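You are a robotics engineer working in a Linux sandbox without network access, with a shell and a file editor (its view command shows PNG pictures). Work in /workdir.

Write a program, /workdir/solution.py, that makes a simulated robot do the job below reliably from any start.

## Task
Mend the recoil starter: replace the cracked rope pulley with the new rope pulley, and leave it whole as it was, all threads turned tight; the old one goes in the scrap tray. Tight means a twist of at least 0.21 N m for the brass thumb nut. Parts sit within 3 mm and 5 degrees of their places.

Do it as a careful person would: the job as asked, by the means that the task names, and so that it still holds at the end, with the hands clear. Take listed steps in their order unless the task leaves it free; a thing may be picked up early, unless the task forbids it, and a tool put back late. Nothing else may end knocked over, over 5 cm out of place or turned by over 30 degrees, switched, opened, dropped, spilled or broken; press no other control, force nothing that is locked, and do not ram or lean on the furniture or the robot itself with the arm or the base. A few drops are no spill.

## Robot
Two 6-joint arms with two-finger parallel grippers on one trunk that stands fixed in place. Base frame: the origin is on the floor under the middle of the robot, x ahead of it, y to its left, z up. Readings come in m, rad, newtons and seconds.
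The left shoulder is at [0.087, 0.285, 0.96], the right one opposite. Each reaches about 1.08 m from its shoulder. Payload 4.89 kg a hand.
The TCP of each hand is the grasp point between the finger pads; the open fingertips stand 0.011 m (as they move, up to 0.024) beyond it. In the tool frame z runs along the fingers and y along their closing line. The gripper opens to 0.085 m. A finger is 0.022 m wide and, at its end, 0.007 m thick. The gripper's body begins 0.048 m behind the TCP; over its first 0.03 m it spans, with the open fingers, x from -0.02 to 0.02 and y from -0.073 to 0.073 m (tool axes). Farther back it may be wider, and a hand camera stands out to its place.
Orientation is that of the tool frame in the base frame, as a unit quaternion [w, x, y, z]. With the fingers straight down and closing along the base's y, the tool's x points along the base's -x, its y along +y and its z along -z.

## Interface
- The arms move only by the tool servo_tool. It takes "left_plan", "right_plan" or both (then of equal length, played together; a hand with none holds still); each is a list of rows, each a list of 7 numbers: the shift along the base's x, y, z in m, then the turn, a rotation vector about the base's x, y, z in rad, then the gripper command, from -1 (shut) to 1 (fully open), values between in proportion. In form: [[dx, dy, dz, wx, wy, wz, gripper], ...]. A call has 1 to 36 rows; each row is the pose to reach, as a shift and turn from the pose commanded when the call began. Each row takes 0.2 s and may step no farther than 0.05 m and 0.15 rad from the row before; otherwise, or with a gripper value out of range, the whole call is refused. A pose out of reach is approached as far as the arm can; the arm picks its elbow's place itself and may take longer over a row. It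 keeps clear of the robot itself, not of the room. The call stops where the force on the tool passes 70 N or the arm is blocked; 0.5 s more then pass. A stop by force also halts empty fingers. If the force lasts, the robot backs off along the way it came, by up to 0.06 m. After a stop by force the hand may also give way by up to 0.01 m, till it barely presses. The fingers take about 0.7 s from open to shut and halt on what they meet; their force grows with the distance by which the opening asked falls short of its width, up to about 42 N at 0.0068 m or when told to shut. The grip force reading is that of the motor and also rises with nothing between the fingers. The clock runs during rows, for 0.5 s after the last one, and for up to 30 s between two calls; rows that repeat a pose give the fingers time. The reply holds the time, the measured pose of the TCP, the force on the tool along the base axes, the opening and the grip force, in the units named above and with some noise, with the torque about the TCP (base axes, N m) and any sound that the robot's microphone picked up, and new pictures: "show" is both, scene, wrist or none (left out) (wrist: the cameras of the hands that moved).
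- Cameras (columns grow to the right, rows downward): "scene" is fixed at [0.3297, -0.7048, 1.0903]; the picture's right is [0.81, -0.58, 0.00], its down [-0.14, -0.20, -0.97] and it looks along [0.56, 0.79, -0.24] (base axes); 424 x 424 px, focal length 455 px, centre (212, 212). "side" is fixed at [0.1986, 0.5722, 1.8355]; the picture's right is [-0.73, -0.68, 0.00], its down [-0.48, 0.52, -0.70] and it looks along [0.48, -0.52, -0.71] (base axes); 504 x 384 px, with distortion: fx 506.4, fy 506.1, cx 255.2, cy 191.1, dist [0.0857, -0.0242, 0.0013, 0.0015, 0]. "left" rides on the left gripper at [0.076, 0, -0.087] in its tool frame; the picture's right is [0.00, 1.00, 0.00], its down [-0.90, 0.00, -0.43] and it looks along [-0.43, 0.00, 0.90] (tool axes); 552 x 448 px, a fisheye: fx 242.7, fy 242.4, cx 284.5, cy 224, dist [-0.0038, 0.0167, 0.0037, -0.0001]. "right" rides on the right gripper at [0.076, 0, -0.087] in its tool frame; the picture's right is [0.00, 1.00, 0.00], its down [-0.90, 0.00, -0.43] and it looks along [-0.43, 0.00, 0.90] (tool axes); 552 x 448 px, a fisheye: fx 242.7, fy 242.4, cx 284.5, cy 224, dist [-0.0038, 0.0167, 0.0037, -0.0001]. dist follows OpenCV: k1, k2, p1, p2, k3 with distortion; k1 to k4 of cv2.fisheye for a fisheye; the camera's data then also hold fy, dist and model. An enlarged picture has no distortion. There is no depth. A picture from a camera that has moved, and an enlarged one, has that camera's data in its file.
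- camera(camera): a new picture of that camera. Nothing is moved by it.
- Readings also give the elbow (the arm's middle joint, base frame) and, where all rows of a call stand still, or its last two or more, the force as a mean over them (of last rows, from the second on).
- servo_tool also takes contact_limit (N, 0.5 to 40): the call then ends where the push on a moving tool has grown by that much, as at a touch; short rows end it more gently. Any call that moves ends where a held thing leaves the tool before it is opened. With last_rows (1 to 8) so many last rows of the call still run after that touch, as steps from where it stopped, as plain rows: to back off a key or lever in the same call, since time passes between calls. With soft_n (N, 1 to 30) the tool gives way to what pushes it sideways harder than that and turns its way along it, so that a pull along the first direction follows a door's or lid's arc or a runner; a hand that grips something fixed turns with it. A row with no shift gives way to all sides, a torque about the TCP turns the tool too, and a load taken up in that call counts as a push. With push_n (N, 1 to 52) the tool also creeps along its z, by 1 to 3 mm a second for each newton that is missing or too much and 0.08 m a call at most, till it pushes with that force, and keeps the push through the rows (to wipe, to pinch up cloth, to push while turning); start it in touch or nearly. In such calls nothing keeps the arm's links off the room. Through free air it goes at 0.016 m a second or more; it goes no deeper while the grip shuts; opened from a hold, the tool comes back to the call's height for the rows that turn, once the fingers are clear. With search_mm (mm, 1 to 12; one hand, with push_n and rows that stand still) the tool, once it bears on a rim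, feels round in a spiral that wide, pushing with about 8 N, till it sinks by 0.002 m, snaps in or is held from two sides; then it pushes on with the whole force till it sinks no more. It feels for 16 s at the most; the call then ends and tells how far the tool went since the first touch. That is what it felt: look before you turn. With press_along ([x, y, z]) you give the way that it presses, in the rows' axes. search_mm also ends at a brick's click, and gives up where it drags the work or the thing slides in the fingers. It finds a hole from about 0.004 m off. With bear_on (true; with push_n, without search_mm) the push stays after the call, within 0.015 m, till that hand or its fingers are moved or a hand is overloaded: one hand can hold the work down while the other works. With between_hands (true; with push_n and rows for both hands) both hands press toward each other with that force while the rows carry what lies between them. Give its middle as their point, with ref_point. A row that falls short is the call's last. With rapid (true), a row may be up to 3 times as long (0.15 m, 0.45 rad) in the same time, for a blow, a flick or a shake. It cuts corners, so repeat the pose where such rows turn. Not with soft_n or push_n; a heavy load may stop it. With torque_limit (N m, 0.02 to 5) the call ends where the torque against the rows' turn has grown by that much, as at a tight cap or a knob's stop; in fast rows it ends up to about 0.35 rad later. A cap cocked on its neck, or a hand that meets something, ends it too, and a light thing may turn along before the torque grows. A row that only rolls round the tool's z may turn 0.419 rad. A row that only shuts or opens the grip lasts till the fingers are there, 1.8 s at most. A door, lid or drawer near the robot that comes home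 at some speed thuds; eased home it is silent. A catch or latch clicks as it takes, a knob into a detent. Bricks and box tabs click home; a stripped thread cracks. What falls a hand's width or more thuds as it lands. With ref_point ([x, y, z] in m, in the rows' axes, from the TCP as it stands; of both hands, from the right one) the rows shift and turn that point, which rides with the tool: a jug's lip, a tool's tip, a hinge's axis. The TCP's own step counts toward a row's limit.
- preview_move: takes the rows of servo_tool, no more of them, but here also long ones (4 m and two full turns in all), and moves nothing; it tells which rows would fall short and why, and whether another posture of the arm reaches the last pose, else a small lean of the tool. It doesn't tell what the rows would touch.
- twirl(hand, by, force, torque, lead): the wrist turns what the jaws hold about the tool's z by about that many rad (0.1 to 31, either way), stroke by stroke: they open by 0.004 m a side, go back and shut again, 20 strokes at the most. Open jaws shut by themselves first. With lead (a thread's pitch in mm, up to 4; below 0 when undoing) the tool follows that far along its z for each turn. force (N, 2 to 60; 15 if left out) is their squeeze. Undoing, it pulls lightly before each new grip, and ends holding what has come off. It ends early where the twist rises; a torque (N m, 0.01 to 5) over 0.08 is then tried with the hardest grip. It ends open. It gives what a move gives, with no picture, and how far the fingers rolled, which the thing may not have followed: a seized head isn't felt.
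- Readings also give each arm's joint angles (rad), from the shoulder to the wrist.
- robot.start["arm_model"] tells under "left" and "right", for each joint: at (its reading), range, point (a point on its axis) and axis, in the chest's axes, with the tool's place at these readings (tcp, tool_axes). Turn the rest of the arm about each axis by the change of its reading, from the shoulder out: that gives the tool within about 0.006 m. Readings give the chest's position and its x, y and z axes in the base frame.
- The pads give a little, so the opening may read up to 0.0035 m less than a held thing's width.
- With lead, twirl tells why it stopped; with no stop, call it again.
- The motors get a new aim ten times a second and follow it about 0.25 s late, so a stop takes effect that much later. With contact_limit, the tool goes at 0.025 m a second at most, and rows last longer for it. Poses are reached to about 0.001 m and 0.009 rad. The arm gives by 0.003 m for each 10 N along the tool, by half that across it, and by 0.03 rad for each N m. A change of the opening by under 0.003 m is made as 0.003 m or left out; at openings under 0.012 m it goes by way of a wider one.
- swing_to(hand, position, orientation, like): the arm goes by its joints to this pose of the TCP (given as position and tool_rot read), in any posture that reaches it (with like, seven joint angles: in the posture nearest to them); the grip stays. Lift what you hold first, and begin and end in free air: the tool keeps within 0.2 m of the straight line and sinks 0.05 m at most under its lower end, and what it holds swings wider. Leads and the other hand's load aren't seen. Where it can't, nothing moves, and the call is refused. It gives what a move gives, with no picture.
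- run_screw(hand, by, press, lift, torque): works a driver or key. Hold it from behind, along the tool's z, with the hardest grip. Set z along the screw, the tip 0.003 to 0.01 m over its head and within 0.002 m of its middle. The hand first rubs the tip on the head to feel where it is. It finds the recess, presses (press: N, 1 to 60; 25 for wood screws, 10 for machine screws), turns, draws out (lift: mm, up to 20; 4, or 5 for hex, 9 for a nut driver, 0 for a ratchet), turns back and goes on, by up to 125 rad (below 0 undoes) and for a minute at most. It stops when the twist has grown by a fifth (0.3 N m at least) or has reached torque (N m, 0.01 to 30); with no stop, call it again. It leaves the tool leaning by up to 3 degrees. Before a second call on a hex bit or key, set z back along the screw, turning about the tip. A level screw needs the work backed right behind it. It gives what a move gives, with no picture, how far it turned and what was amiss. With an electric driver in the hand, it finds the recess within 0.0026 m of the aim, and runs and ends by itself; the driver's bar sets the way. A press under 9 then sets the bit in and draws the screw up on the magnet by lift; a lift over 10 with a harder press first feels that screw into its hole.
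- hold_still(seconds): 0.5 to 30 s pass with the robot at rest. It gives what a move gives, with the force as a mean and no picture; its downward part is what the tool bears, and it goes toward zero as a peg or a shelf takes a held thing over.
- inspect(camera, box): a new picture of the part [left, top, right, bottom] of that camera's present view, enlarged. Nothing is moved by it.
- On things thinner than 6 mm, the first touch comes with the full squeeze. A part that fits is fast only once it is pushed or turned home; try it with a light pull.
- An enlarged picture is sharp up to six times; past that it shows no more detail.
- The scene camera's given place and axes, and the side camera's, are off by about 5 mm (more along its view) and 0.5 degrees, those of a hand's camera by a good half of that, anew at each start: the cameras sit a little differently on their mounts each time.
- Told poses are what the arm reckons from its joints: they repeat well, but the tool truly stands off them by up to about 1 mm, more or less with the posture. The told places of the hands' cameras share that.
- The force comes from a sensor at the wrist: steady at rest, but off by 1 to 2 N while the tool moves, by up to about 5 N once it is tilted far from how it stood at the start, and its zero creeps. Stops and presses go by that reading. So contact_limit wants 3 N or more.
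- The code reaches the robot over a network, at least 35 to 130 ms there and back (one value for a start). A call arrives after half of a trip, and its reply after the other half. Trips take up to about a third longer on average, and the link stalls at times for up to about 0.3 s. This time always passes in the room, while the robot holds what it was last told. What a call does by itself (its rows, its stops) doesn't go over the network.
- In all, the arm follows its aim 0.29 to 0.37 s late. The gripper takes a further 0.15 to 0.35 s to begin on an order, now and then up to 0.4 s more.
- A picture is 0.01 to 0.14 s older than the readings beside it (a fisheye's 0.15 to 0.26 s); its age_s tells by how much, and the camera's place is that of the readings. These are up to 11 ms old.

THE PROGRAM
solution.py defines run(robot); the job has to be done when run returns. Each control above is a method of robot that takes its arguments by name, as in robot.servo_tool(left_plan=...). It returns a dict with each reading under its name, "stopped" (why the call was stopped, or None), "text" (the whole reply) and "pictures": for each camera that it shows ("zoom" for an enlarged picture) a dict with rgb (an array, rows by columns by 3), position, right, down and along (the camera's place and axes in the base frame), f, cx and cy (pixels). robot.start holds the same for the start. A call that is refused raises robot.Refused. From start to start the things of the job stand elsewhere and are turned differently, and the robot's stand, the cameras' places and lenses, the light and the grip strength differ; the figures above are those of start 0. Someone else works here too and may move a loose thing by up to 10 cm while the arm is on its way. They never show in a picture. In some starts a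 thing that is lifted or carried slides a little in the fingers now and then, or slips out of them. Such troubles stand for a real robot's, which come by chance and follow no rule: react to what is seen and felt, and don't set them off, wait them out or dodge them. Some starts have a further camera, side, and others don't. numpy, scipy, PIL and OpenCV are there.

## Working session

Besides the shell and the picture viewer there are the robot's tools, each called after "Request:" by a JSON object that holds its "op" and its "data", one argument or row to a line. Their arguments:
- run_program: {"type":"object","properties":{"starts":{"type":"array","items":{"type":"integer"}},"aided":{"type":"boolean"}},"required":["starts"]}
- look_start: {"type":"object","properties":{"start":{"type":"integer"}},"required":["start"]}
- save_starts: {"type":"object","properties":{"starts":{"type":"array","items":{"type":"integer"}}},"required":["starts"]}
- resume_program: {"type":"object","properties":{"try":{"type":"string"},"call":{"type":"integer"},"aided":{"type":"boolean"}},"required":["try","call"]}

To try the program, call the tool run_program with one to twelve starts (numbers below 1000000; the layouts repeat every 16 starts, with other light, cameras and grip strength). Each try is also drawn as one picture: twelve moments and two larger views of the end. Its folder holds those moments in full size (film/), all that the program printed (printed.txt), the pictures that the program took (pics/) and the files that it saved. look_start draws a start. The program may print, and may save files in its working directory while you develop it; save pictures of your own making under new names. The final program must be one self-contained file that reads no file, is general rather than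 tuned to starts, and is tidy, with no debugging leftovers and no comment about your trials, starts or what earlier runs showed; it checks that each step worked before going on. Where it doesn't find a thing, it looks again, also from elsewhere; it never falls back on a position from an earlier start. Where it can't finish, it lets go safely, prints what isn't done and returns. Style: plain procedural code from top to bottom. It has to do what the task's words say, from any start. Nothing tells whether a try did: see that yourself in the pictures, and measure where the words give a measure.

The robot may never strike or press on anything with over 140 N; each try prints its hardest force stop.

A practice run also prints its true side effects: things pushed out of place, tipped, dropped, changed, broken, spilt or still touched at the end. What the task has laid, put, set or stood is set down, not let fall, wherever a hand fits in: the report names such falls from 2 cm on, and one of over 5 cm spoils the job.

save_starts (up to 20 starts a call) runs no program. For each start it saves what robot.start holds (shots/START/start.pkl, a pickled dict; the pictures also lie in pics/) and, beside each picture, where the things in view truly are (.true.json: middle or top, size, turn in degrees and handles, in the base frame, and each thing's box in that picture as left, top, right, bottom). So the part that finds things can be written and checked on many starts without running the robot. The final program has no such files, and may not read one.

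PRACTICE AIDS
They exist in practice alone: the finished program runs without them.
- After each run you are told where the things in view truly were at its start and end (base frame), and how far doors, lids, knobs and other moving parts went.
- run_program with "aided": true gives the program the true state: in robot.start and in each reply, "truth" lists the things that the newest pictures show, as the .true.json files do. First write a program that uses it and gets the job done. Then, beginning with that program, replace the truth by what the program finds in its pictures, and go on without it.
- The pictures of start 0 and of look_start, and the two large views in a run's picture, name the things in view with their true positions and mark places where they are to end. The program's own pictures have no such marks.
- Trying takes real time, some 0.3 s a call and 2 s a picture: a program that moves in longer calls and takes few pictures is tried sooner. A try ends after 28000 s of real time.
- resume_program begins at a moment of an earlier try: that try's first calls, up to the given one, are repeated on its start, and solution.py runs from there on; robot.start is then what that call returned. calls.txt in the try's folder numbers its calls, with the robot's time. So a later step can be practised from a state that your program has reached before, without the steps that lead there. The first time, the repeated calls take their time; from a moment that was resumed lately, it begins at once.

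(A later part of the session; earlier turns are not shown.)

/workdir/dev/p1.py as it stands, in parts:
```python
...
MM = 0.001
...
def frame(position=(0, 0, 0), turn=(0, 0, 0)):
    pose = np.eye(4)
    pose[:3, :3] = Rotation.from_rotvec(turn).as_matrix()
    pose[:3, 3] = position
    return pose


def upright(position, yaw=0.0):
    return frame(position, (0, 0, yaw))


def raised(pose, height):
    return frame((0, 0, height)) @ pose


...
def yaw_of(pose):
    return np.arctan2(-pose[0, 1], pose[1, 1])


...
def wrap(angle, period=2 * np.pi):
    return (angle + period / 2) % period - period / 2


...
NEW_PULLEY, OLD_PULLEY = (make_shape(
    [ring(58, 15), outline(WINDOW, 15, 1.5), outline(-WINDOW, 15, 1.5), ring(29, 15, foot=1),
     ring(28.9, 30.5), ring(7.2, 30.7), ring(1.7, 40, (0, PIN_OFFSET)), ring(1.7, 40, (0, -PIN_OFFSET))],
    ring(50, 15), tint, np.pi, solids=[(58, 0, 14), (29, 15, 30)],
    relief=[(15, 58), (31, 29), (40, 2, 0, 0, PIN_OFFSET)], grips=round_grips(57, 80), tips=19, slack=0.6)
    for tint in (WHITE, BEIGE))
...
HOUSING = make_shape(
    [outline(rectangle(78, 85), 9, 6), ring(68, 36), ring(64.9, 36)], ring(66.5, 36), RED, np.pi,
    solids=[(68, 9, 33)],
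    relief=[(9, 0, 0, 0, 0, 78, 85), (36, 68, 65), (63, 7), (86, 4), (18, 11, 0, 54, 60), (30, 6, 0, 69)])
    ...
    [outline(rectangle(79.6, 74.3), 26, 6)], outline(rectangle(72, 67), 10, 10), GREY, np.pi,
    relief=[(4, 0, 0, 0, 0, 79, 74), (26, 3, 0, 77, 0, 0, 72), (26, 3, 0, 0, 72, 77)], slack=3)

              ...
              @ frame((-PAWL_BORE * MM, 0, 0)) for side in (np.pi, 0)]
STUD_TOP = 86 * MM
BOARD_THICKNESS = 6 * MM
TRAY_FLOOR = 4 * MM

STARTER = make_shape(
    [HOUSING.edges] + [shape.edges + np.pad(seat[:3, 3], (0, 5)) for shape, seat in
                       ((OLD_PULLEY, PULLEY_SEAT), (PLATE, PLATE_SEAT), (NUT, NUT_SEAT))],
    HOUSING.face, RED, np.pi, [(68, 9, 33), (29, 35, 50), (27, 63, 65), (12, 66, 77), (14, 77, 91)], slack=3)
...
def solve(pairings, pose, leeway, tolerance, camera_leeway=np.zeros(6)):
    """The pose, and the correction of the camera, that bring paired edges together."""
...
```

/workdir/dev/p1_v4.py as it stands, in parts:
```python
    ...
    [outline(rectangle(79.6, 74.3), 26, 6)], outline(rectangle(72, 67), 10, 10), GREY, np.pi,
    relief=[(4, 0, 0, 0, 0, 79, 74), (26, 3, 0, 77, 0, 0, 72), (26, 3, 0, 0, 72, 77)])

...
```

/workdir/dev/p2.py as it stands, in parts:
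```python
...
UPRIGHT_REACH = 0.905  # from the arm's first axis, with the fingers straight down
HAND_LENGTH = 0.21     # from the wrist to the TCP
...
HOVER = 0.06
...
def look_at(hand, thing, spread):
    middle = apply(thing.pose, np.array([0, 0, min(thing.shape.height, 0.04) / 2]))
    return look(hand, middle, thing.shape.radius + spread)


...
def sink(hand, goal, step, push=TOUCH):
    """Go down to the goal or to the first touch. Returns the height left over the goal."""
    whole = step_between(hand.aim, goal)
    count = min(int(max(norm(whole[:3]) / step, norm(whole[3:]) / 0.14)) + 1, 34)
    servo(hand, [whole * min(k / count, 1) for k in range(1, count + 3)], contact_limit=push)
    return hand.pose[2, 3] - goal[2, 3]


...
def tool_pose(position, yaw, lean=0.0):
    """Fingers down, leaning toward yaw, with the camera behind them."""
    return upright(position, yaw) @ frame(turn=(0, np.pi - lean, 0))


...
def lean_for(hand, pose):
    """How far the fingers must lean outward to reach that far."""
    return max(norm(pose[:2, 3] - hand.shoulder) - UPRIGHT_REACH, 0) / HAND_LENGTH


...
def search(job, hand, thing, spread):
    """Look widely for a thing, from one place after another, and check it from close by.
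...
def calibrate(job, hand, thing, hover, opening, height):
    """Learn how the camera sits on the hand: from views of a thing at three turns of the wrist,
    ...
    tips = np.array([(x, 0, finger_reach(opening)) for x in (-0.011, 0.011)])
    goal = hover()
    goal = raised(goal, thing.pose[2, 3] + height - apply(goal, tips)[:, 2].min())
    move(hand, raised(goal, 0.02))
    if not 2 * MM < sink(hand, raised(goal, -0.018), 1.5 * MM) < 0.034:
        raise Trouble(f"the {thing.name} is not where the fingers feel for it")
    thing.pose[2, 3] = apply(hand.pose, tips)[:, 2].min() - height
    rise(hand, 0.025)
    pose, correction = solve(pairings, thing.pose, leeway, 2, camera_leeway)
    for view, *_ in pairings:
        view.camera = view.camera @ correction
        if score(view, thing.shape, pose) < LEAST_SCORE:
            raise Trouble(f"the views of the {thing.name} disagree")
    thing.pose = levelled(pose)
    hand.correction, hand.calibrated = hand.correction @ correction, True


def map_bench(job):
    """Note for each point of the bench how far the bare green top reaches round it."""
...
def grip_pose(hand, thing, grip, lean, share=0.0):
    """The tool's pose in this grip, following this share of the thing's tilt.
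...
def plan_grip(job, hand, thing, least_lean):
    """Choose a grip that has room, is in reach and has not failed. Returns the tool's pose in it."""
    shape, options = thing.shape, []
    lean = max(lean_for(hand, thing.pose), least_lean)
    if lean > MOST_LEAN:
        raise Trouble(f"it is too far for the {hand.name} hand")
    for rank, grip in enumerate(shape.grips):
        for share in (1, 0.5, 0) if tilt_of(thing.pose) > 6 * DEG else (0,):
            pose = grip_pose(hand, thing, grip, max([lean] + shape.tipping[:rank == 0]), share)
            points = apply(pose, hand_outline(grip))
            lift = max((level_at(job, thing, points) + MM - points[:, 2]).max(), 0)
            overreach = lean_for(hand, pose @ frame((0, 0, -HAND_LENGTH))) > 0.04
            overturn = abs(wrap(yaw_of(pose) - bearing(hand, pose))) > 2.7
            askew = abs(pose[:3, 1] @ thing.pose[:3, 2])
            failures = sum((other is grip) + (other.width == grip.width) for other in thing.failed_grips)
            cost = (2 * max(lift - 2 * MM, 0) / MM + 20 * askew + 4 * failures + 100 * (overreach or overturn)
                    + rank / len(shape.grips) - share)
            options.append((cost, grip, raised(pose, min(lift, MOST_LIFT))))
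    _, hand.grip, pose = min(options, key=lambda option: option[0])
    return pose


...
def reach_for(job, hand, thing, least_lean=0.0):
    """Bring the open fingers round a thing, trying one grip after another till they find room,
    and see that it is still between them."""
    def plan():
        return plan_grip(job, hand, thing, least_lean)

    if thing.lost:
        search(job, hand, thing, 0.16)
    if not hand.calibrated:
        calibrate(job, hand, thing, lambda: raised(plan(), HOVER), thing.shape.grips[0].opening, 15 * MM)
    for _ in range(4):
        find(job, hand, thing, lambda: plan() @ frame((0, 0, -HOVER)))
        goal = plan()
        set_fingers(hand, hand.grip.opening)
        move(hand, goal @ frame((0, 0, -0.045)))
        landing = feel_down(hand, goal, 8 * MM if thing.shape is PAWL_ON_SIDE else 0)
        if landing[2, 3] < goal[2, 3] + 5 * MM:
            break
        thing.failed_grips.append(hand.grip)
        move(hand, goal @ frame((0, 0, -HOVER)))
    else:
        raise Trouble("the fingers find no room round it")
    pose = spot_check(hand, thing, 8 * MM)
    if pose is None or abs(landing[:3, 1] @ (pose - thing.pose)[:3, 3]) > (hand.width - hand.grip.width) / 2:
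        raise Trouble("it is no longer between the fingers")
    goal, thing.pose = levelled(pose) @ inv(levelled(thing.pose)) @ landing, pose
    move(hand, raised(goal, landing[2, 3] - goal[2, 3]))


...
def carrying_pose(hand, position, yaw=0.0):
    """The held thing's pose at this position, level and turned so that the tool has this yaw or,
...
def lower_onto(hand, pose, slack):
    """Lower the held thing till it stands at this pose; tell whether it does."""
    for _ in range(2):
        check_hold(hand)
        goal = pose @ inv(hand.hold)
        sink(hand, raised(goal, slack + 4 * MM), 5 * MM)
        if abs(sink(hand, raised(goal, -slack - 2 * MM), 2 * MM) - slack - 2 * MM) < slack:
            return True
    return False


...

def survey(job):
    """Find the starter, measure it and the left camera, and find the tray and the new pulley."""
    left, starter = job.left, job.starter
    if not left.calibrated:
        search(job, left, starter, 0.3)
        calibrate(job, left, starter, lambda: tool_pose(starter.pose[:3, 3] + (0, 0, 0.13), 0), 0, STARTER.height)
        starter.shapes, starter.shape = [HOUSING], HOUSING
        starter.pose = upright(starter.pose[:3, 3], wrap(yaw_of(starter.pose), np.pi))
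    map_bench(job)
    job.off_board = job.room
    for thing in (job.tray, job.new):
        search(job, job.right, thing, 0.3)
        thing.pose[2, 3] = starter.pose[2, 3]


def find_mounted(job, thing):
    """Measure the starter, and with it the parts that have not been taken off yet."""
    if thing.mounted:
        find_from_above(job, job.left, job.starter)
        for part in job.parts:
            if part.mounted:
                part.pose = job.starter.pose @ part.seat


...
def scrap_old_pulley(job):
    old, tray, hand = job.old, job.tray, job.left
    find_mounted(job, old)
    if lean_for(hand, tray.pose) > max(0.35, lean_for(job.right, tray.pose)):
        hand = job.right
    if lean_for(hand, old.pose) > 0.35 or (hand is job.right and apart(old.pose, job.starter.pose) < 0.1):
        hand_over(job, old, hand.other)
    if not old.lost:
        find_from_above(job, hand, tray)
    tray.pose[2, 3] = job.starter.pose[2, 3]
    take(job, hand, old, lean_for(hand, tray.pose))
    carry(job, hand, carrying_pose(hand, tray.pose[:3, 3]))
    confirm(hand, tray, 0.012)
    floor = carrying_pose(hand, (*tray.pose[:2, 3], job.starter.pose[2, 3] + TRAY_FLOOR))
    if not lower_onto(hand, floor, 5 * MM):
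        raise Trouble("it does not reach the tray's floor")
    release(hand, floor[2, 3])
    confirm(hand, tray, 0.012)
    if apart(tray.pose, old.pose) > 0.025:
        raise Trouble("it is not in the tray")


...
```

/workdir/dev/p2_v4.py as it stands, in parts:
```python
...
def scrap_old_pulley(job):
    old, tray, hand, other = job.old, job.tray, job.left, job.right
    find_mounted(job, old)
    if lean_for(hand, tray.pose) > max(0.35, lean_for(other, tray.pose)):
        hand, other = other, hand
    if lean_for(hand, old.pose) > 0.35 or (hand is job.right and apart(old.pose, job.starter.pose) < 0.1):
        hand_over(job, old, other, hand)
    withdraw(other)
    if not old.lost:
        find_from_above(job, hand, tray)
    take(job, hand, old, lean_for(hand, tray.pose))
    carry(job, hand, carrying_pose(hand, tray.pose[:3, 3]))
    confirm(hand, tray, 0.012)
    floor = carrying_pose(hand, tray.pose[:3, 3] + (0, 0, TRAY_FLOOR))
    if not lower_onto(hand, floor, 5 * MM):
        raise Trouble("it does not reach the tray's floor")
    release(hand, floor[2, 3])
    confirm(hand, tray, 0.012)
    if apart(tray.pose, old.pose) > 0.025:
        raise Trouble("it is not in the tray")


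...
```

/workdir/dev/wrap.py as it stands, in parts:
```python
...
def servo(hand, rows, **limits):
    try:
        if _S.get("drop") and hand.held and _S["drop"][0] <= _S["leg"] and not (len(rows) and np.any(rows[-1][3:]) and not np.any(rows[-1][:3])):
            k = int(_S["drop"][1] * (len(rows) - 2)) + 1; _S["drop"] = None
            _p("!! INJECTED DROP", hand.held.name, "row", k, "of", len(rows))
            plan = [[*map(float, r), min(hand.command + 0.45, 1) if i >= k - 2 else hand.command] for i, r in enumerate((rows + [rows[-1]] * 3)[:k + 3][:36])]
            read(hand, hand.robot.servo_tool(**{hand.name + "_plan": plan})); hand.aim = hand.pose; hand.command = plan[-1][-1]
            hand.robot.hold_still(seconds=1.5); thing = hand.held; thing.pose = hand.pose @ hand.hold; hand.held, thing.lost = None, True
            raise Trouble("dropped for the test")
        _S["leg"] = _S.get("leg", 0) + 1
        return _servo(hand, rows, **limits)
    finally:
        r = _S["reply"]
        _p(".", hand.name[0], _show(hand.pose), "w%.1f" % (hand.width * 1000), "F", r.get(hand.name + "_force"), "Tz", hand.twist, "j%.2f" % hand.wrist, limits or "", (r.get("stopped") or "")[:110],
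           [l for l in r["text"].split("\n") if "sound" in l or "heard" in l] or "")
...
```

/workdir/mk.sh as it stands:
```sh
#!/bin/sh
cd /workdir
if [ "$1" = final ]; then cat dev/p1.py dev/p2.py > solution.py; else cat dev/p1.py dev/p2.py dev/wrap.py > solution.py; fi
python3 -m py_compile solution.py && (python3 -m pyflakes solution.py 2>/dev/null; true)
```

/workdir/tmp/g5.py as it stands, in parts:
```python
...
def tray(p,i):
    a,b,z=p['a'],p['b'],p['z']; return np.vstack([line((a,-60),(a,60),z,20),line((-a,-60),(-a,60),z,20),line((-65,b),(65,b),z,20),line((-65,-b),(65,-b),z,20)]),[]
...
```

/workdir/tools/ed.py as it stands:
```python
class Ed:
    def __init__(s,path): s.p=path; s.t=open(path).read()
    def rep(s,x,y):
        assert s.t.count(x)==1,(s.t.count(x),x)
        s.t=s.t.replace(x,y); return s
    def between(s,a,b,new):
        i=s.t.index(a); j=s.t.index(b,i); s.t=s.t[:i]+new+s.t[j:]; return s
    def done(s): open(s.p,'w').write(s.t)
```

```bash
cd /workdir && export OMP_NUM_THREADS=1; python3 - <<'E'
import sys; sys.path[:0]=['tools']
from ed import Ed
Ed('dev/p1.py').rep("(26, 3, 0, 0, 72, 77)], slack=3)","(26, 3, 0, 0, 72, 77)])").done()
e=Ed('dev/p2.py')
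e.rep('''    if not hand.calibrated:
        calibrate(job, hand, thing, lambda: raised(plan(), HOVER), thing.shape.grips[0].opening, 15 * MM)
''','')
e.between("def survey(job):","def find_mounted",'''def survey(job):
    """Find the starter, the new pulley and the tray, and measure the cameras on the first two."""
    left, right, starter, new = job.left, job.right, job.starter, job.new
    if not left.calibrated:
        search(job, left, starter, 0.3)
        calibrate(job, left, starter, lambda: tool_pose(starter.pose[:3, 3] + (0, 0, 0.13), 0), 0, STARTER.height)
        starter.shapes, starter.shape = [HOUSING], HOUSING
        starter.pose = upright(starter.pose[:3, 3], wrap(yaw_of(starter.pose), np.pi))
    map_bench(job)
    job.off_board = job.room
    if not right.calibrated:
        grip = NEW_PULLEY.grips[0]
        search(job, right, new, 0.3)
        calibrate(job, right, new, lambda: raised(grip_pose(right, new, grip, lean_for(right, new.pose)), HOVER),
                  grip.opening, DISC_TOP)
    search(job, right, job.tray, 0.3)


''')
e.rep("    tray.pose[2, 3] = job.starter.pose[2, 3]\n","")
e.rep("floor = carrying_pose(hand, (*tray.pose[:2, 3], job.starter.pose[2, 3] + TRAY_FLOOR))","floor = carrying_pose(hand, tray.pose[:3, 3] + (0, 0, TRAY_FLOOR))")
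e.rep('''    pose, correction = solve(pairings, thing.pose, leeway, 2, camera_leeway)
    for view, *_ in pairings:
''','''    pose, correction = solve(pairings, thing.pose, leeway, 2, camera_leeway)
    for view in [pairing[0] for pairing in pairings] + [look_at(hand, thing, 0.01)]:
''')
e.rep("overreach = lean_for(hand, pose @ frame((0, 0, -HAND_LENGTH))) > 0.04","wrist = pose @ frame((0, 0, -HAND_LENGTH - HOVER))\n            overreach = norm(wrist[:2, 3] - hand.shoulder) > UPRIGHT_REACH + 8 * MM - 0.03 * share")
e.rep('''        if abs(sink(hand, raised(goal, -slack - 2 * MM), 2 * MM) - slack - 2 * MM) < slack:
''','''        if 1.5 * MM < sink(hand, raised(goal, -slack - 6 * MM), 2 * MM) < 2 * slack + 6 * MM:
''')
e.done()
Ed('dev/p1.py').rep("STUD_TOP = 86 * MM\n","STUD_TOP = 86 * MM\nDISC_TOP = 15 * MM\n").done()
E
./mk.sh
```

```text
(no output)
```

Request:
{"op": "run_program", "data": {
  "starts": [29],
  "aided": true
}}

```text
start 29: the program ran to its end; ended at 913 s after 512 calls; force stops 0; side effects: none; picture: runs/034_start29/film.png
truly, at the start (base frame, m): new rope pulley middle [0.798, -0.243, 0.766], turned -92.0 degrees; pawl middle [0.846, 0.204, 0.802], turned -152.0 degrees; friction plate middle [0.855, 0.19, 0.816], turned -90.0 degrees; brass thumb nut middle [0.855, 0.19, 0.83], turned -90.0 degrees; cracked rope pulley middle [0.855, 0.19, 0.786], turned -90.0 degrees; scrap top [0.866, -0.008, 0.75], turned 99.0 degrees; starter housing middle [0.855, 0.19, 0.789], turned -90.0 degrees
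truly, at the end (base frame, m): new rope pulley middle [0.856, 0.191, 0.786], turned -90.0 degrees; pawl middle [0.866, 0.177, 0.802], turned 28.0 degrees; pawl middle [0.847, 0.205, 0.802], turned -153.0 degrees; friction plate middle [0.857, 0.19, 0.816], turned -168.0 degrees; brass thumb nut middle [0.856, 0.19, 0.83], turned -106.0 degrees; cracked rope pulley middle [0.866, -0.008, 0.77], turned -44.0 degrees; scrap top [0.867, -0.008, 0.75], turned 99.0 degrees
truly, parts that move: brown carton back bottom flap turns from 90 (shut) to 0 (open) degrees: 0 at the start, 0 to 0 on the way, 0 at the end; brown carton right wall turns from 90 (shut) to 0 (open) degrees: 2 at the start, 2 to 2 on the way, 2 at the end; brown carton back wall turns from 90 (shut) to 0 (open) degrees: 178 at the start, 178 to 178 on the way, 178 at the end; brown carton right top flap turns from 90 (shut) to 0 (open) degrees: -0 at the start, -0 to -0 on the way, -0 at the end; brown carton back top flap turns from 90 (shut) to 0 (open) degrees: 0 at the start, 0 to 0 on the way, 0 at the end
Trying to take off the thumb nut: dropped for the test.
Trying to take off the friction plate: dropped for the test.
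Trying to lay the cracked pulley in the tray: dropped for the test.
Trying to fit the new pulley: dropped for the test.
Trying to fit the friction plate: dropped for the test.
Trying to fit and tighten the thumb nut: dropped for the test.
The starter is mended.
```

```bash
cd /workdir && sed -i 's/^_DROPS = .*/_DROPS = dict(nut=1, plate=1, pawl=0.5, pulley=1)/' dev/wrap.py; sed -i 's/raise Trouble("dropped for the test")/raise Trouble("TEST")/' dev/wrap.py; cat >> dev/wrap.py <<'E'
_print = print
def print(text):
    if "TEST" not in text: _print(text.replace("Trying to ", ""))
E
./mk.sh
```

```text
(no output)
```

Request:
{"op": "run_program", "data": {
  "starts": [32,33,34,35,36,37,38,39],
  "aided": true
}}

```text
start 32: the program ran to its end; ended at 1366 s after 748 calls; force stops 0; side effects: none; picture: runs/035_start32/film.png
truly, at the start (base frame, m): new rope pulley middle [0.928, -0.298, 0.766], turned -67.0 degrees; pawl middle [0.864, 0.126, 0.802], turned 28.0 degrees; friction plate middle [0.855, 0.14, 0.816], turned -90.0 degrees; brass thumb nut middle [0.855, 0.14, 0.83], turned -90.0 degrees; cracked rope pulley middle [0.855, 0.14, 0.786], turned -90.0 degrees; scrap top [0.806, -0.07, 0.75], turned 59.0 degrees; scrap tray middle [0.806, -0.07, 0.759], turned 59.0 degrees; starter board middle [0.855, -0.06, 0.743], turned -90.0 degrees
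truly, at the end (base frame, m): new rope pulley middle [0.854, 0.139, 0.786], turned -90.0 degrees; pawl middle [0.864, 0.125, 0.802], turned 28.0 degrees; pawl middle [0.845, 0.153, 0.802], turned -152.0 degrees; friction plate middle [0.854, 0.139, 0.816], turned -170.0 degrees; brass thumb nut middle [0.854, 0.139, 0.83], turned 172.0 degrees; cracked rope pulley middle [0.806, -0.072, 0.77], turned 90.0 degrees; scrap top [0.805, -0.072, 0.75], turned 59.0 degrees
lay the cracked pulley in the tray: the left hand cannot get there.
set it down: the left hand cannot get there.
set it down: the left hand cannot get there.
The starter is mended.

start 33: the program ran to its end; ended at 1066 s after 572 calls; force stops 0; side effects: none; picture: runs/035_start33/film.png
truly, at the start (base frame, m): new rope pulley middle [0.81, -0.281, 0.766], turned 106.0 degrees; pawl middle [0.864, 0.176, 0.802], turned 28.0 degrees; pawl middle [0.846, 0.204, 0.802], turned -152.0 degrees; friction plate middle [0.855, 0.19, 0.816], turned -90.0 degrees; brass thumb nut middle [0.855, 0.19, 0.83], turned -90.0 degrees; cracked rope pulley middle [0.855, 0.19, 0.786], turned -90.0 degrees; scrap top [0.895, -0.051, 0.75], turned 89.0 degrees; starter housing middle [0.855, 0.19, 0.789], turned -90.0 degrees; starter board middle [0.855, -0.01, 0.743], turned -90.0 degrees; scrap tray middle [0.895, -0.051, 0.759], turned 89.0 degrees
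truly, at the end (base frame, m): new rope pulley middle [0.856, 0.191, 0.786], turned 90.0 degrees; pawl middle [0.865, 0.177, 0.802], turned 27.0 degrees; pawl middle [0.847, 0.205, 0.802], turned -152.0 degrees; friction plate middle [0.855, 0.191, 0.816], turned -101.0 degrees; brass thumb nut middle [0.855, 0.191, 0.83], turned -145.0 degrees; cracked rope pulley middle [0.891, -0.05, 0.77], turned -106.0 degrees; scrap top [0.895, -0.05, 0.75], turned 89.0 degrees
truly, parts that move: brown carton right wall turns from 90 (shut) to 0 (open) degrees: 2 at the start, 2 to 2 on the way, 2 at the end; brown carton back wall turns from 90 (shut) to 0 (open) degrees: 178 at the start, 178 to 178 on the way, 178 at the end; brown carton right top flap turns from 90 (shut) to 0 (open) degrees: -0 at the start, -0 to -0 on the way, -0 at the end; brown carton back top flap turns from 90 (shut) to 0 (open) degrees: 0 at the start, 0 to 0 on the way, 0 at the end
The starter is mended.

start 34: the program ran to its end; ended at 1434 s after 756 calls; force stops 0; side effects: none; picture: runs/035_start34/film.png
truly, at the start (base frame, m): new rope pulley middle [0.979, -0.174, 0.766], turned 176.0 degrees; pawl middle [0.896, 0.304, 0.802], turned -152.0 degrees; friction plate middle [0.905, 0.29, 0.816], turned -90.0 degrees; brass thumb nut middle [0.905, 0.29, 0.83], turned -90.0 degrees; cracked rope pulley middle [0.905, 0.29, 0.786], turned -90.0 degrees; scrap top [0.862, 0.081, 0.75], turned -19.0 degrees
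truly, at the end (base frame, m): new rope pulley middle [0.905, 0.291, 0.786], turned -90.0 degrees; pawl middle [0.893, 0.532, 0.745], turned -45.0 degrees; pawl middle [0.896, 0.305, 0.802], turned -152.0 degrees; friction plate middle [0.932, 0.46, 0.747], turned -90.0 degrees; brass thumb nut middle [0.865, 0.452, 0.747], turned -135.0 degrees; cracked rope pulley middle [0.864, 0.08, 0.77], turned -90.0 degrees; scrap top [0.862, 0.081, 0.75], turned -19.0 degrees
take off the thumb nut: it slipped out of the fingers.
take off the near pawl: it slipped out of the fingers.
fit the far pawl: it slipped out of the fingers.
fit the far pawl: the left hand cannot get there.
fit the far pawl: the left hand cannot get there.
fit the far pawl: the left hand cannot get there.
fit the far pawl: the left hand cannot get there.
fit the far pawl: the left hand cannot get there.
fit the far pawl: the left hand cannot get there.
Not done: fit the far pawl; fit the friction plate; fit and tighten the thumb nut

start 35: the program ran to its end; ended at 1308 s after 723 calls; force stops 0; side effects: none; picture: runs/035_start35/film.png
truly, at the start (base frame, m): new rope pulley middle [0.908, -0.258, 0.766], turned 51.0 degrees; pawl middle [0.864, 0.176, 0.802], turned 28.0 degrees; pawl middle [0.846, 0.204, 0.802], turned -152.0 degrees; friction plate middle [0.855, 0.19, 0.816], turned -90.0 degrees; brass thumb nut middle [0.855, 0.19, 0.83], turned -90.0 degrees; cracked rope pulley middle [0.855, 0.19, 0.786], turned -90.0 degrees; scrap top [0.913, -0.035, 0.75], turned 31.0 degrees; starter housing middle [0.855, 0.19, 0.789], turned -90.0 degrees
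truly, at the end (base frame, m): new rope pulley middle [0.855, 0.191, 0.786], turned 91.0 degrees; pawl middle [0.865, 0.177, 0.802], turned 29.0 degrees; pawl middle [0.845, 0.205, 0.802], turned -152.0 degrees; friction plate middle [0.856, 0.19, 0.816], turned -74.0 degrees; brass thumb nut middle [0.855, 0.19, 0.83], turned -27.0 degrees; cracked rope pulley middle [0.914, -0.036, 0.77], turned -104.0 degrees; scrap top [0.913, -0.035, 0.75], turned 31.0 degrees
The starter is mended.

start 36: the program ran to its end; ended at 1276 s after 676 calls; force stops 0; side effects: none; picture: runs/035_start36/film.png
truly, at the start (base frame, m): new rope pulley middle [0.797, -0.198, 0.766], turned -176.0 degrees; pawl middle [0.864, 0.276, 0.802], turned 28.0 degrees; pawl middle [0.846, 0.304, 0.802], turned -152.0 degrees; friction plate middle [0.855, 0.29, 0.816], turned -90.0 degrees; brass thumb nut middle [0.855, 0.29, 0.83], turned -90.0 degrees; cracked rope pulley middle [0.855, 0.29, 0.786], turned -90.0 degrees; scrap top [0.843, 0.038, 0.75], turned 120.0 degrees; scrap tray middle [0.843, 0.038, 0.759], turned 120.0 degrees
truly, at the end (base frame, m): new rope pulley middle [0.856, 0.29, 0.786], turned -89.0 degrees; pawl middle [0.866, 0.276, 0.802], turned 29.0 degrees; pawl middle [0.847, 0.305, 0.802], turned -152.0 degrees; friction plate middle [0.856, 0.29, 0.816], turned -87.0 degrees; brass thumb nut middle [0.856, 0.29, 0.83], turned -56.0 degrees; cracked rope pulley middle [0.843, 0.038, 0.77], turned -90.0 degrees; scrap top [0.844, 0.038, 0.75], turned 120.0 degrees
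take off the far pawl: the fingers did not close on it properly.
The starter is mended.

start 37: the program ran to its end; ended at 1159 s after 644 calls; force stops 0; side effects: none; picture: runs/035_start37/film.png
truly, at the start (base frame, m): new rope pulley middle [0.959, -0.152, 0.766], turned -162.0 degrees; pawl middle [0.914, 0.226, 0.802], turned 28.0 degrees; pawl middle [0.896, 0.254, 0.802], turned -152.0 degrees; friction plate middle [0.905, 0.24, 0.816], turned -90.0 degrees; brass thumb nut middle [0.905, 0.24, 0.83], turned -90.0 degrees; cracked rope pulley middle [0.905, 0.24, 0.786], turned -90.0 degrees; scrap top [0.848, 0.048, 0.75], turned -12.0 degrees; scrap tray middle [0.848, 0.048, 0.759], turned -12.0 degrees
truly, at the end (base frame, m): new rope pulley middle [0.905, 0.238, 0.786], turned -90.0 degrees; pawl middle [0.915, 0.224, 0.802], turned 29.0 degrees; pawl middle [0.896, 0.252, 0.802], turned -151.0 degrees; friction plate middle [0.905, 0.238, 0.816], turned -179.0 degrees; brass thumb nut middle [0.905, 0.238, 0.83], turned -1.0 degrees; cracked rope pulley middle [0.848, 0.044, 0.77], turned -12.0 degrees; scrap top [0.848, 0.045, 0.75], turned -12.0 degrees
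find the parts: the new pulley is not where the fingers feel for it.
take off the near pawl: it slipped out of the fingers.
The starter is mended.

start 38: the program ran to its end; ended at 1741 s after 880 calls; force stops 0; side effects: none; picture: runs/035_start38/film.png
truly, at the start (base frame, m): new rope pulley middle [0.81, -0.191, 0.766], turned 165.0 degrees; pawl middle [0.914, 0.226, 0.802], turned 28.0 degrees; pawl middle [0.896, 0.254, 0.802], turned -152.0 degrees; friction plate middle [0.905, 0.24, 0.816], turned -90.0 degrees; brass thumb nut middle [0.905, 0.24, 0.83], turned -90.0 degrees; cracked rope pulley middle [0.905, 0.24, 0.786], turned -90.0 degrees; scrap top [0.865, 0.031, 0.75], turned -179.0 degrees
truly, at the end (base frame, m): new rope pulley middle [0.905, 0.238, 0.786], turned 90.0 degrees; pawl middle [0.914, 0.224, 0.802], turned 28.0 degrees; pawl middle [0.895, 0.252, 0.802], turned -153.0 degrees; friction plate middle [0.905, 0.238, 0.816], turned -95.0 degrees; brass thumb nut middle [0.904, 0.238, 0.83], turned -45.0 degrees; cracked rope pulley middle [0.864, 0.03, 0.77], turned -90.0 degrees; scrap top [0.865, 0.03, 0.75], turned -179.0 degrees
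take off the thumb nut: the spot on the bench is not free.
set it down: the left hand cannot get there.
set it down: the left hand cannot get there.
take off the near pawl: it slipped out of the fingers.
take off the near pawl: it slipped out of the fingers.
fit the near pawl: it is no longer between the fingers.
fit the far pawl: it slipped out of the fingers.
The starter is mended.

start 39: the program ran to its end; ended at 1476 s after 774 calls; force stops 0; side effects: none; picture: runs/035_start39/film.png
truly, at the start (base frame, m): new rope pulley middle [0.924, -0.274, 0.766], turned 18.0 degrees; pawl middle [0.864, 0.176, 0.802], turned 28.0 degrees; pawl middle [0.846, 0.204, 0.802], turned -152.0 degrees; friction plate middle [0.855, 0.19, 0.816], turned -90.0 degrees; brass thumb nut middle [0.855, 0.19, 0.83], turned -90.0 degrees; cracked rope pulley middle [0.855, 0.19, 0.786], turned -90.0 degrees; scrap top [0.942, -0.035, 0.75], turned -90.0 degrees
truly, at the end (base frame, m): new rope pulley middle [0.855, 0.188, 0.786], turned 91.0 degrees; pawl middle [0.864, 0.174, 0.802], turned 28.0 degrees; pawl middle [0.845, 0.202, 0.802], turned -151.0 degrees; friction plate middle [0.855, 0.188, 0.816], turned -78.0 degrees; brass thumb nut middle [0.854, 0.189, 0.83], turned -55.0 degrees; cracked rope pulley middle [0.942, -0.036, 0.77], turned -100.0 degrees; scrap top [0.942, -0.036, 0.75], turned -90.0 degrees
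take off the far pawl: it slipped out of the fingers.
take off the far pawl: it slipped out of the fingers.
fit the far pawl: the fingers did not close on it properly.
fit the far pawl: it slipped out of the fingers.
The starter is mended.
```

```bash
cd /workdir && cat > tools/tr.sh <<'E'
#!/bin/sh
# tr.sh RUN START PATTERN BEFORE [nth] [w]: the log lines before a trouble
f=runs/$1_start$2/log.txt
n=$(grep -n "TROUBLE.*$3" $f | awk '{k=$1; sub(/^[0-9]+: */,"",$0)} $1!=l {split(k,a,":"); print a[1]} {l=$1}' | sed -n ${5:-1}p)
head -$n $f | grep -v " > \(free_hand\|carry\|lower_onto\|reach_for\|release\)" | sed 's/stopped in row/STOP/; s/(\(left\|right\) hand): the force on the tool changed.*//; s/{.contact_limit.: /CL/; s/  */ /g; s/y-0.0/y0/g; s/, /,/g; s/ guess ([^)]*)//; s/ Tz [-0-9.]*//; s/^ *\([0-9]*\) [0-9.]* /\1 /' | tail -$4 | cut -c1-${6:-150}; echo
E
chmod +x tools/tr.sh; tools/tr.sh 035 32 "cannot get" 9; tools/tr.sh 035 34 "cannot get" 14;  tools/tr.sh 035 37 "fingers feel" 9; tools/tr.sh 035 38 "not free" 14;  tools/tr.sh 035 38 "cannot get" 5
```

```text
339 . l (841.5 36.4 853.9 y87.9 t15.9) w80.0 F [-0.6,1.2,0.3] j1.92 
340 . l (844.4 48.4 810.8 y87.8 t15.9) w80.0 F [0.0,1.0,0.8] j1.91 CL3.0} 
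341 locate OLD_PULLEY -> (846.6 63.7 775.7 y-0.9 t32.0) s0.81 true (846 54 742 y-91 t32)
342 . l (844.4 48.4 810.8 y87.8 t15.9) w80.0 F [-0.1,1.5,0.7] j1.91 
342 > close_on left cracked pulley
343 . l (843.2 48.5 810.7 y88.3 t15.9) w58.0 F [0.6,1.0,0.8] j1.92 
344 . l (843.0 48.4 900.9 y88.3 t15.8) w58.0 F [-0.2,1.1,-1.4] j1.92 CL10} 
345 . l (802.9 -60.8 848.6 y151.5 t14.1) w58.0 F [0.9,0.5,-0.7] j3.06 
345 ! TROUBLE carry the left hand cannot get there

605 . l (887.2 522.2 808.8 y71.4 t0.2) w44.3 F [0.8,-0.9,0.5] j0.96 
606 . l (887.3 522.1 763.8 y71.4 t0.2) w43.9 F [0.0,-0.6,1.5] j0.96 CL3.0} 
607 . l (887.1 521.8 762.0 y71.4 t0.2) w43.9 F [0.7,-0.4,1.2] j0.96 CL3.0} STOP 4 
608 locate PAWL_ON_SIDE -> (889.0 526.9 739.1 y-18.5 t0.0) s0.90 true (889 526 738 y-19 t90)
609 . l (888.0 522.4 763.1 y71.4 t0.2) w44.3 F [0.6,-0.5,0.4] j0.96 
609 > close_on left far pawl
610 . l (887.9 522.4 763.5 y71.4 t0.2) w32.4 F [0.4,-0.2,3.0] j0.96 
610 > tip_over left
611 . l (888.1 522.6 787.5 y71.4 t0.2) w32.4 F [1.0,-0.4,-0.1] j0.96 CL10} 
612 . l (905.4 556.8 788.1 y90.2 t0.2) w32.4 F [0.9,-0.7,0.0] j1.25 
613 locate PAWL_ON_SIDE -> (905.4 561.0 763.7 y-0.3 t0.0) s0.68 true (905 560 762 y0 t90)
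614 . l (905.0 556.5 798.0 y90.0 t0.2) w32.4 F [1.1,-0.6,-0.2] j1.25 
615 . l (904.2 571.7 798.3 y90.3 t52.2) w32.4 F [0.2,-0.3,0.4] j0.81 
615 ! TROUBLE tip_over the left hand cannot get there

42 . r (958.4 -151.6 853.8 y96.8 t9.7) w85.2 F [0.3,0.0,0.0] j1.55 
43 locate NEW_PULLEY -> (957.7 -150.5 742.8 y-71.1 t0.0) s0.83 true (959 -152 746 y-162 t0)
44 . r (958.4 -151.4 853.5 y16.6 t9.7) w85.2 F [0.8,-0.3,-0.1] j0.15 
45 . r (958.4 -151.4 853.4 y17.0 t9.7) w85.2 F [0.7,-0.1,0.1] j0.15 
46 locate NEW_PULLEY -> (960.6 -150.0 742.8 y-71.1 t0.0) s0.86 true (959 -152 746 y-162 t0)
47 . r (958.4 -151.4 853.4 y17.0 t9.7) w80.4 F [0.6,-0.1,0.1] j0.15 
48 . r (956.5 -152.5 792.5 y16.4 t9.1) w80.4 F [-0.4,0.9,1.1] j0.14 
49 . r (956.6 -152.7 792.0 y16.4 t9.1) w80.4 F [0.0,-0.1,-0.2] j0.14 CL3.0} STOP 3 
49 ! TROUBLE calibrate the new pulley is not where the fingers feel for it

198 . l (884.1 400.3 767.6 y4.3 t11.6) w27.6 F [0.1,-0.5,0.8] j-0.07 
198 > close_on left thumb nut
199 . l (884.1 400.4 767.6 y4.8 t11.3) w15.0 F [-0.4,-0.6,0.7] j-0.06 
199 > tip_over left
199 > park left
200 . l (883.8 400.3 795.9 y4.8 t11.3) w15.0 F [-0.1,-0.9,-0.3] j-0.06 CL10} 
201 . l (864.4 400.4 796.3 y44.6 t0.4) w15.0 F [0.0,-0.3,-0.1] j0.64 
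202 locate NUT_ON_SIDE -> (878.5 413.6 774.1 y45.8 t60.6) s0.50 true (866 401 766 y-134 t90)
203 . l (865.9 405.9 786.4 y45.8 t37.1) w15.0 F [0.1,0.4,0.1] j0.43 CL3.0} 
204 . l (864.3 405.9 784.5 y46.2 t38.2) w15.0 F [0.1,0.5,0.3] j0.43 CL3.0} 
205 locate NUT_ON_SIDE -> (869.3 408.2 758.5 y45.9 t64.7) s0.69 true (859 399 752 y-131 t88)
206 . l (863.4 405.6 783.8 y46.1 t38.3) w15.0 F [0.1,1.0,0.0] j0.43 CL3.0} 
207 . l (861.2 405.7 782.9 y46.7 t39.4) w15.0 F [0.4,0.1,-0.4] j0.42 CL3.0} 
207 ! TROUBLE park the spot on the bench is not free

207 > park left
208 . l (860.1 405.8 802.8 y46.7 t39.3) w15.0 F [-0.1,0.7,-0.8] j0.42 CL10} 
209 . l (860.6 405.5 802.5 y-174.0 t39.4) w14.7 F [-0.3,0.3,-0.4] j2.74 
210 . l (894.8 411.8 803.0 y171.9 t62.5) w14.7 F [0.8,-1.8,0.0] j3.06 
210 ! TROUBLE carry the left hand cannot get there
```

```bash
cd /workdir && for s in 37 38 39; do for k in 1 2 3; do tools/tr.sh 035 $s "slipped" 40 $k 140 | grep -v "TROUBLE\|^[0-9]* > " | tail -7 | grep -v "^$" | awk 'NR==1||NR>=3'; echo; done; done 2>&1 | head -75
```

```text
220 . l (895.1 252.8 822.3 y-61.8 t0.1) w45.2 F [-0.4,0.1,0.2] j-1.04 CL3.0} 
222 . l (895.1 252.7 822.4 y-62.4 t0.1) w45.2 F [-0.3,0.3,-0.4] j-1.05 
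223 . l (895.1 252.7 822.5 y-62.4 t0.1) w32.8 F [-0.6,0.3,-0.4] j-1.05 
224 . l (895.1 252.5 865.6 y-62.4 t0.3) w30.0 F [-0.4,-0.2,-0.7] j-1.05 CL10} 
225 . l (792.1 396.4 789.5 y0 t0.0) w22.8 F [-0.5,0.0,-0.3] j-0.15 STOP 15 (left hand): the held thing left the tool; the commanded pose is 

2 . l (769.6 199.9 999.6 y0.1 t11.5) w85.2 F [-0.1,0.7,0.5] j0.13 
4 . l (908.3 236.9 889.8 y0.0 t0.2) w85.2 F [-0.5,0.1,0.2] j0.06 
5 recognise STARTER(908.3 237.9 745.0 y-0.3 t0.0)s0.89 true (905 240 746 y-90 t0)
6 . l (908.2 238.4 885.1 y0.0 t0.2) w85.2 F [-0.6,0.6,-0.2] j0.06 
7 locate STARTER -> (908.1 237.7 745.0 y-0.4 t0.0) s0.89 true (905 240 746 y-90 t0)

2 . l (769.6 199.9 999.6 y0.1 t11.5) w85.2 F [-0.1,0.7,0.5] j0.13 
4 . l (908.3 236.9 889.8 y0.0 t0.2) w85.2 F [-0.5,0.1,0.2] j0.06 
5 recognise STARTER(908.3 237.9 745.0 y-0.3 t0.0)s0.89 true (905 240 746 y-90 t0)
6 . l (908.2 238.4 885.1 y0.0 t0.2) w85.2 F [-0.6,0.6,-0.2] j0.06 
7 locate STARTER -> (908.1 237.7 745.0 y-0.4 t0.0) s0.89 true (905 240 746 y-90 t0)

325 . l (900.0 384.4 761.4 y65.3 t0.1) w44.4 F [-0.5,-0.8,1.3] j1.02 CL3.0} STOP 3 
327 . l (900.0 384.4 762.5 y65.9 t0.4) w44.4 F [-0.5,-0.4,0.5] j1.03 
328 . l (899.9 384.4 763.0 y65.9 t0.4) w32.5 F [-0.3,-0.6,2.8] j1.03 
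329 . l (899.6 384.5 786.5 y65.9 t0.4) w32.5 F [-0.1,-0.6,0.2] j1.03 CL10} 
330 . l (880.9 484.7 787.3 y90.0 t0.3) w24.5 F [-0.3,-0.8,0.1] j1.33 STOP 9 (left hand): the held thing left the tool; the commanded pose is

346 locate PAWL_ON_SIDE -> (890.8 454.8 739.8 y164.1 t0.0) s0.83 true (891 455 738 y164 t90)
348 . l (892.6 460.2 763.0 y-106.3 t0.2) w32.5 F [-0.3,-1.2,2.8] j-2.06 
349 . l (892.5 459.8 785.2 y-106.3 t0.2) w32.5 F [-0.1,-0.8,-0.2] j-2.06 CL10} 
350 . l (892.6 459.3 785.5 y90.0 t0.1) w31.1 F [-0.6,-0.8,0.7] j1.36 
351 . l (891.5 462.8 785.3 y90.0 t0.1) w24.5 F [-0.2,-1.0,0.5] j1.36 STOP 1 (left hand): the held thing left the tool; the commanded pose is

614 . l (912.9 224.7 864.3 y117.7 t0.1) w32.9 F [-1.0,-0.4,0.1] j2.13 
616 locate NEW_PULLEY -> (904.6 239.3 765.0 y0.0 t0.0) s0.69 true (905 239 766 y90 t0)
617 locate PAWL -> (912.6 225.0 838.8 y27.8 t0.3) s0.82 true (913 225 840 y28 t0)
618 . l (914.2 225.3 864.4 y117.9 t0.1) w32.9 F [-1.2,-0.5,0.4] j2.13 
619 . l (914.3 225.6 834.0 y117.9 t0.5) w21.7 F [-0.8,-0.8,0.3] j2.13 CL3.0} STOP 8 (left hand): the held thing left the tool; the commanded

220 . l (863.8 174.4 822.2 y118.0 t0.3) w44.5 F [0.6,0.5,1.2] j2.20 CL3.0} 
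222 . l (863.8 174.4 822.3 y117.5 t0.3) w44.5 F [0.4,0.5,1.0] j2.19 
223 . l (863.8 174.4 822.4 y117.5 t0.3) w32.6 F [0.6,0.5,1.0] j2.19 
224 . l (863.7 174.3 865.1 y117.5 t0.3) w32.6 F [0.3,0.1,0.9] j2.19 CL10} 
225 . l (863.9 174.2 865.3 y0.0 t0.4) w23.5 F [0.0,0.0,0.8] j0.14 STOP 6 (left hand): the held thing left the tool; the commanded pose is no

309 locate PAWL -> (798.3 443.4 739.7 y-3.4 t0.0) s0.92 true (799 444 740 y-3 t0)
311 . l (798.6 443.8 765.3 y86.5 t0.3) w32.6 F [0.2,-0.1,0.8] j1.29 
312 . l (798.5 443.7 789.1 y86.5 t0.3) w32.6 F [0.2,-0.2,0.6] j1.29 CL10} 
313 . l (798.2 443.5 789.6 y0.1 t0.4) w32.6 F [0.1,-0.4,0.4] j-0.21 
314 . l (803.1 418.7 788.9 y-0.3 t0.3) w24.1 F [0.3,-0.2,0.9] j-0.18 STOP 4 (left hand): the held thing left the tool; the commanded pose is

582 . l (745.3 425.6 761.3 y134.5 t0.0) w44.5 F [0.2,-0.9,2.2] j2.14 CL3.0} STOP 4 
584 . l (745.1 427.0 761.7 y134.5 t0.1) w44.5 F [0.0,-0.9,1.3] j2.14 
585 . l (745.0 427.0 762.9 y134.0 t0.0) w32.3 F [-0.1,-1.0,3.6] j2.13 
586 . l (744.9 426.9 786.3 y134.0 t0.1) w32.3 F [0.1,-0.7,1.3] j2.13 CL10} 
587 . l (722.9 441.8 787.1 y89.9 t0.0) w24.8 F [0.3,-1.0,1.1] j1.33 STOP 8 (left hand): the held thing left the tool; the commanded pose is 
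```

```bash
cd /workdir && cat > tools/slips.py <<'E'
import glob,re,sys,collections
C=collections.Counter(); S=collections.defaultdict(list); O=collections.defaultdict(list)
num=r'(-?[\d.]+)'
for f in sorted(glob.glob('runs/*/log.txt')):
    if int(f[5:8])<int(sys.argv[1]): continue
    held=None; w=None; first=False
    for l in open(f):
        m=re.search(r'> close_on \w+ (.*?)\s*$',l)
        if m: name=m.group(1).split()[-1]; held=None; closing=True; continue
        m=re.search(r'\. [lr] .* w([\d.]+) ',l)
        if m: w=float(m.group(1))
        if '> carry' in l and held is None: held=name+('%d'%(round(w/10)*10) if name=='pawl' else ''); C[held]+=1
        if '> release' in l or 'INJECTED' in l: held=None
        if held and 'TROUBLE' in l and 'slipped' in l: O[held].append(f[5:8]+'/'+f.split('start')[1].split('/')[0]); held=None
        m=re.search(r'locate (\w+) guess \(%s %s %s y%s t%s\) -> \(%s %s %s y%s t%s\)'%((num,)*10),l)
        if m and held and held.rstrip('0123456789').upper() in m.group(1) and not(held.startswith('pawl') and 'PULLEY' in m.group(1)):
            g=list(map(float,m.groups()[1:])); dz=g[7]-g[2]
            if dz<-1.4: S[held].append(round(-dz,1))
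for k in C: print(k,'carries',C[k],'outs',len(O[k]),'slides',len(S[k]),sorted(S[k]),O[k])
E
python3 tools/slips.py 10
```

```text
nut carries 170 outs 1 slides 35 [1.4, 1.5, 1.6, 1.6, 1.6, 1.7, 1.7, 1.8, 1.8, 1.8, 1.8, 1.9, 1.9, 2.0, 2.0, 2.1, 2.1, 2.1, 2.2, 2.2, 2.2, 2.3, 2.4, 2.4, 2.4, 2.5, 2.5, 2.6, 2.8, 3.6, 3.6, 3.8, 4.0, 4.0, 5.4] ['035/34']
plate carries 129 outs 1 slides 0 [] ['029/17']
pawl30 carries 276 outs 19 slides 38 [1.5, 1.5, 1.5, 1.5, 1.6, 1.6, 1.7, 1.7, 1.7, 1.7, 1.8, 1.8, 1.8, 1.9, 1.9, 1.9, 1.9, 2.0, 2.0, 2.2, 2.3, 2.5, 2.6, 4.9, 5.3, 6.1, 6.1, 6.3, 6.4, 6.5, 6.9, 7.0, 7.7, 7.9, 8.3, 8.4, 8.7, 9.4] ['020/5', '025/16', '025/16', '029/17', '029/17', '029/17', '029/17', '033/23', '033/23', '033/23', '035/34', '035/34', '035/37', '035/38', '035/38', '035/38', '035/39', '035/39', '035/39']
pulley carries 137 outs 1 slides 2 [1.9, 2.6] ['033/23']
pawl10 carries 27 outs 0 slides 9 [1.5, 1.9, 2.4, 2.6, 3.8, 4.2, 4.2, 4.3, 6.7] []
```

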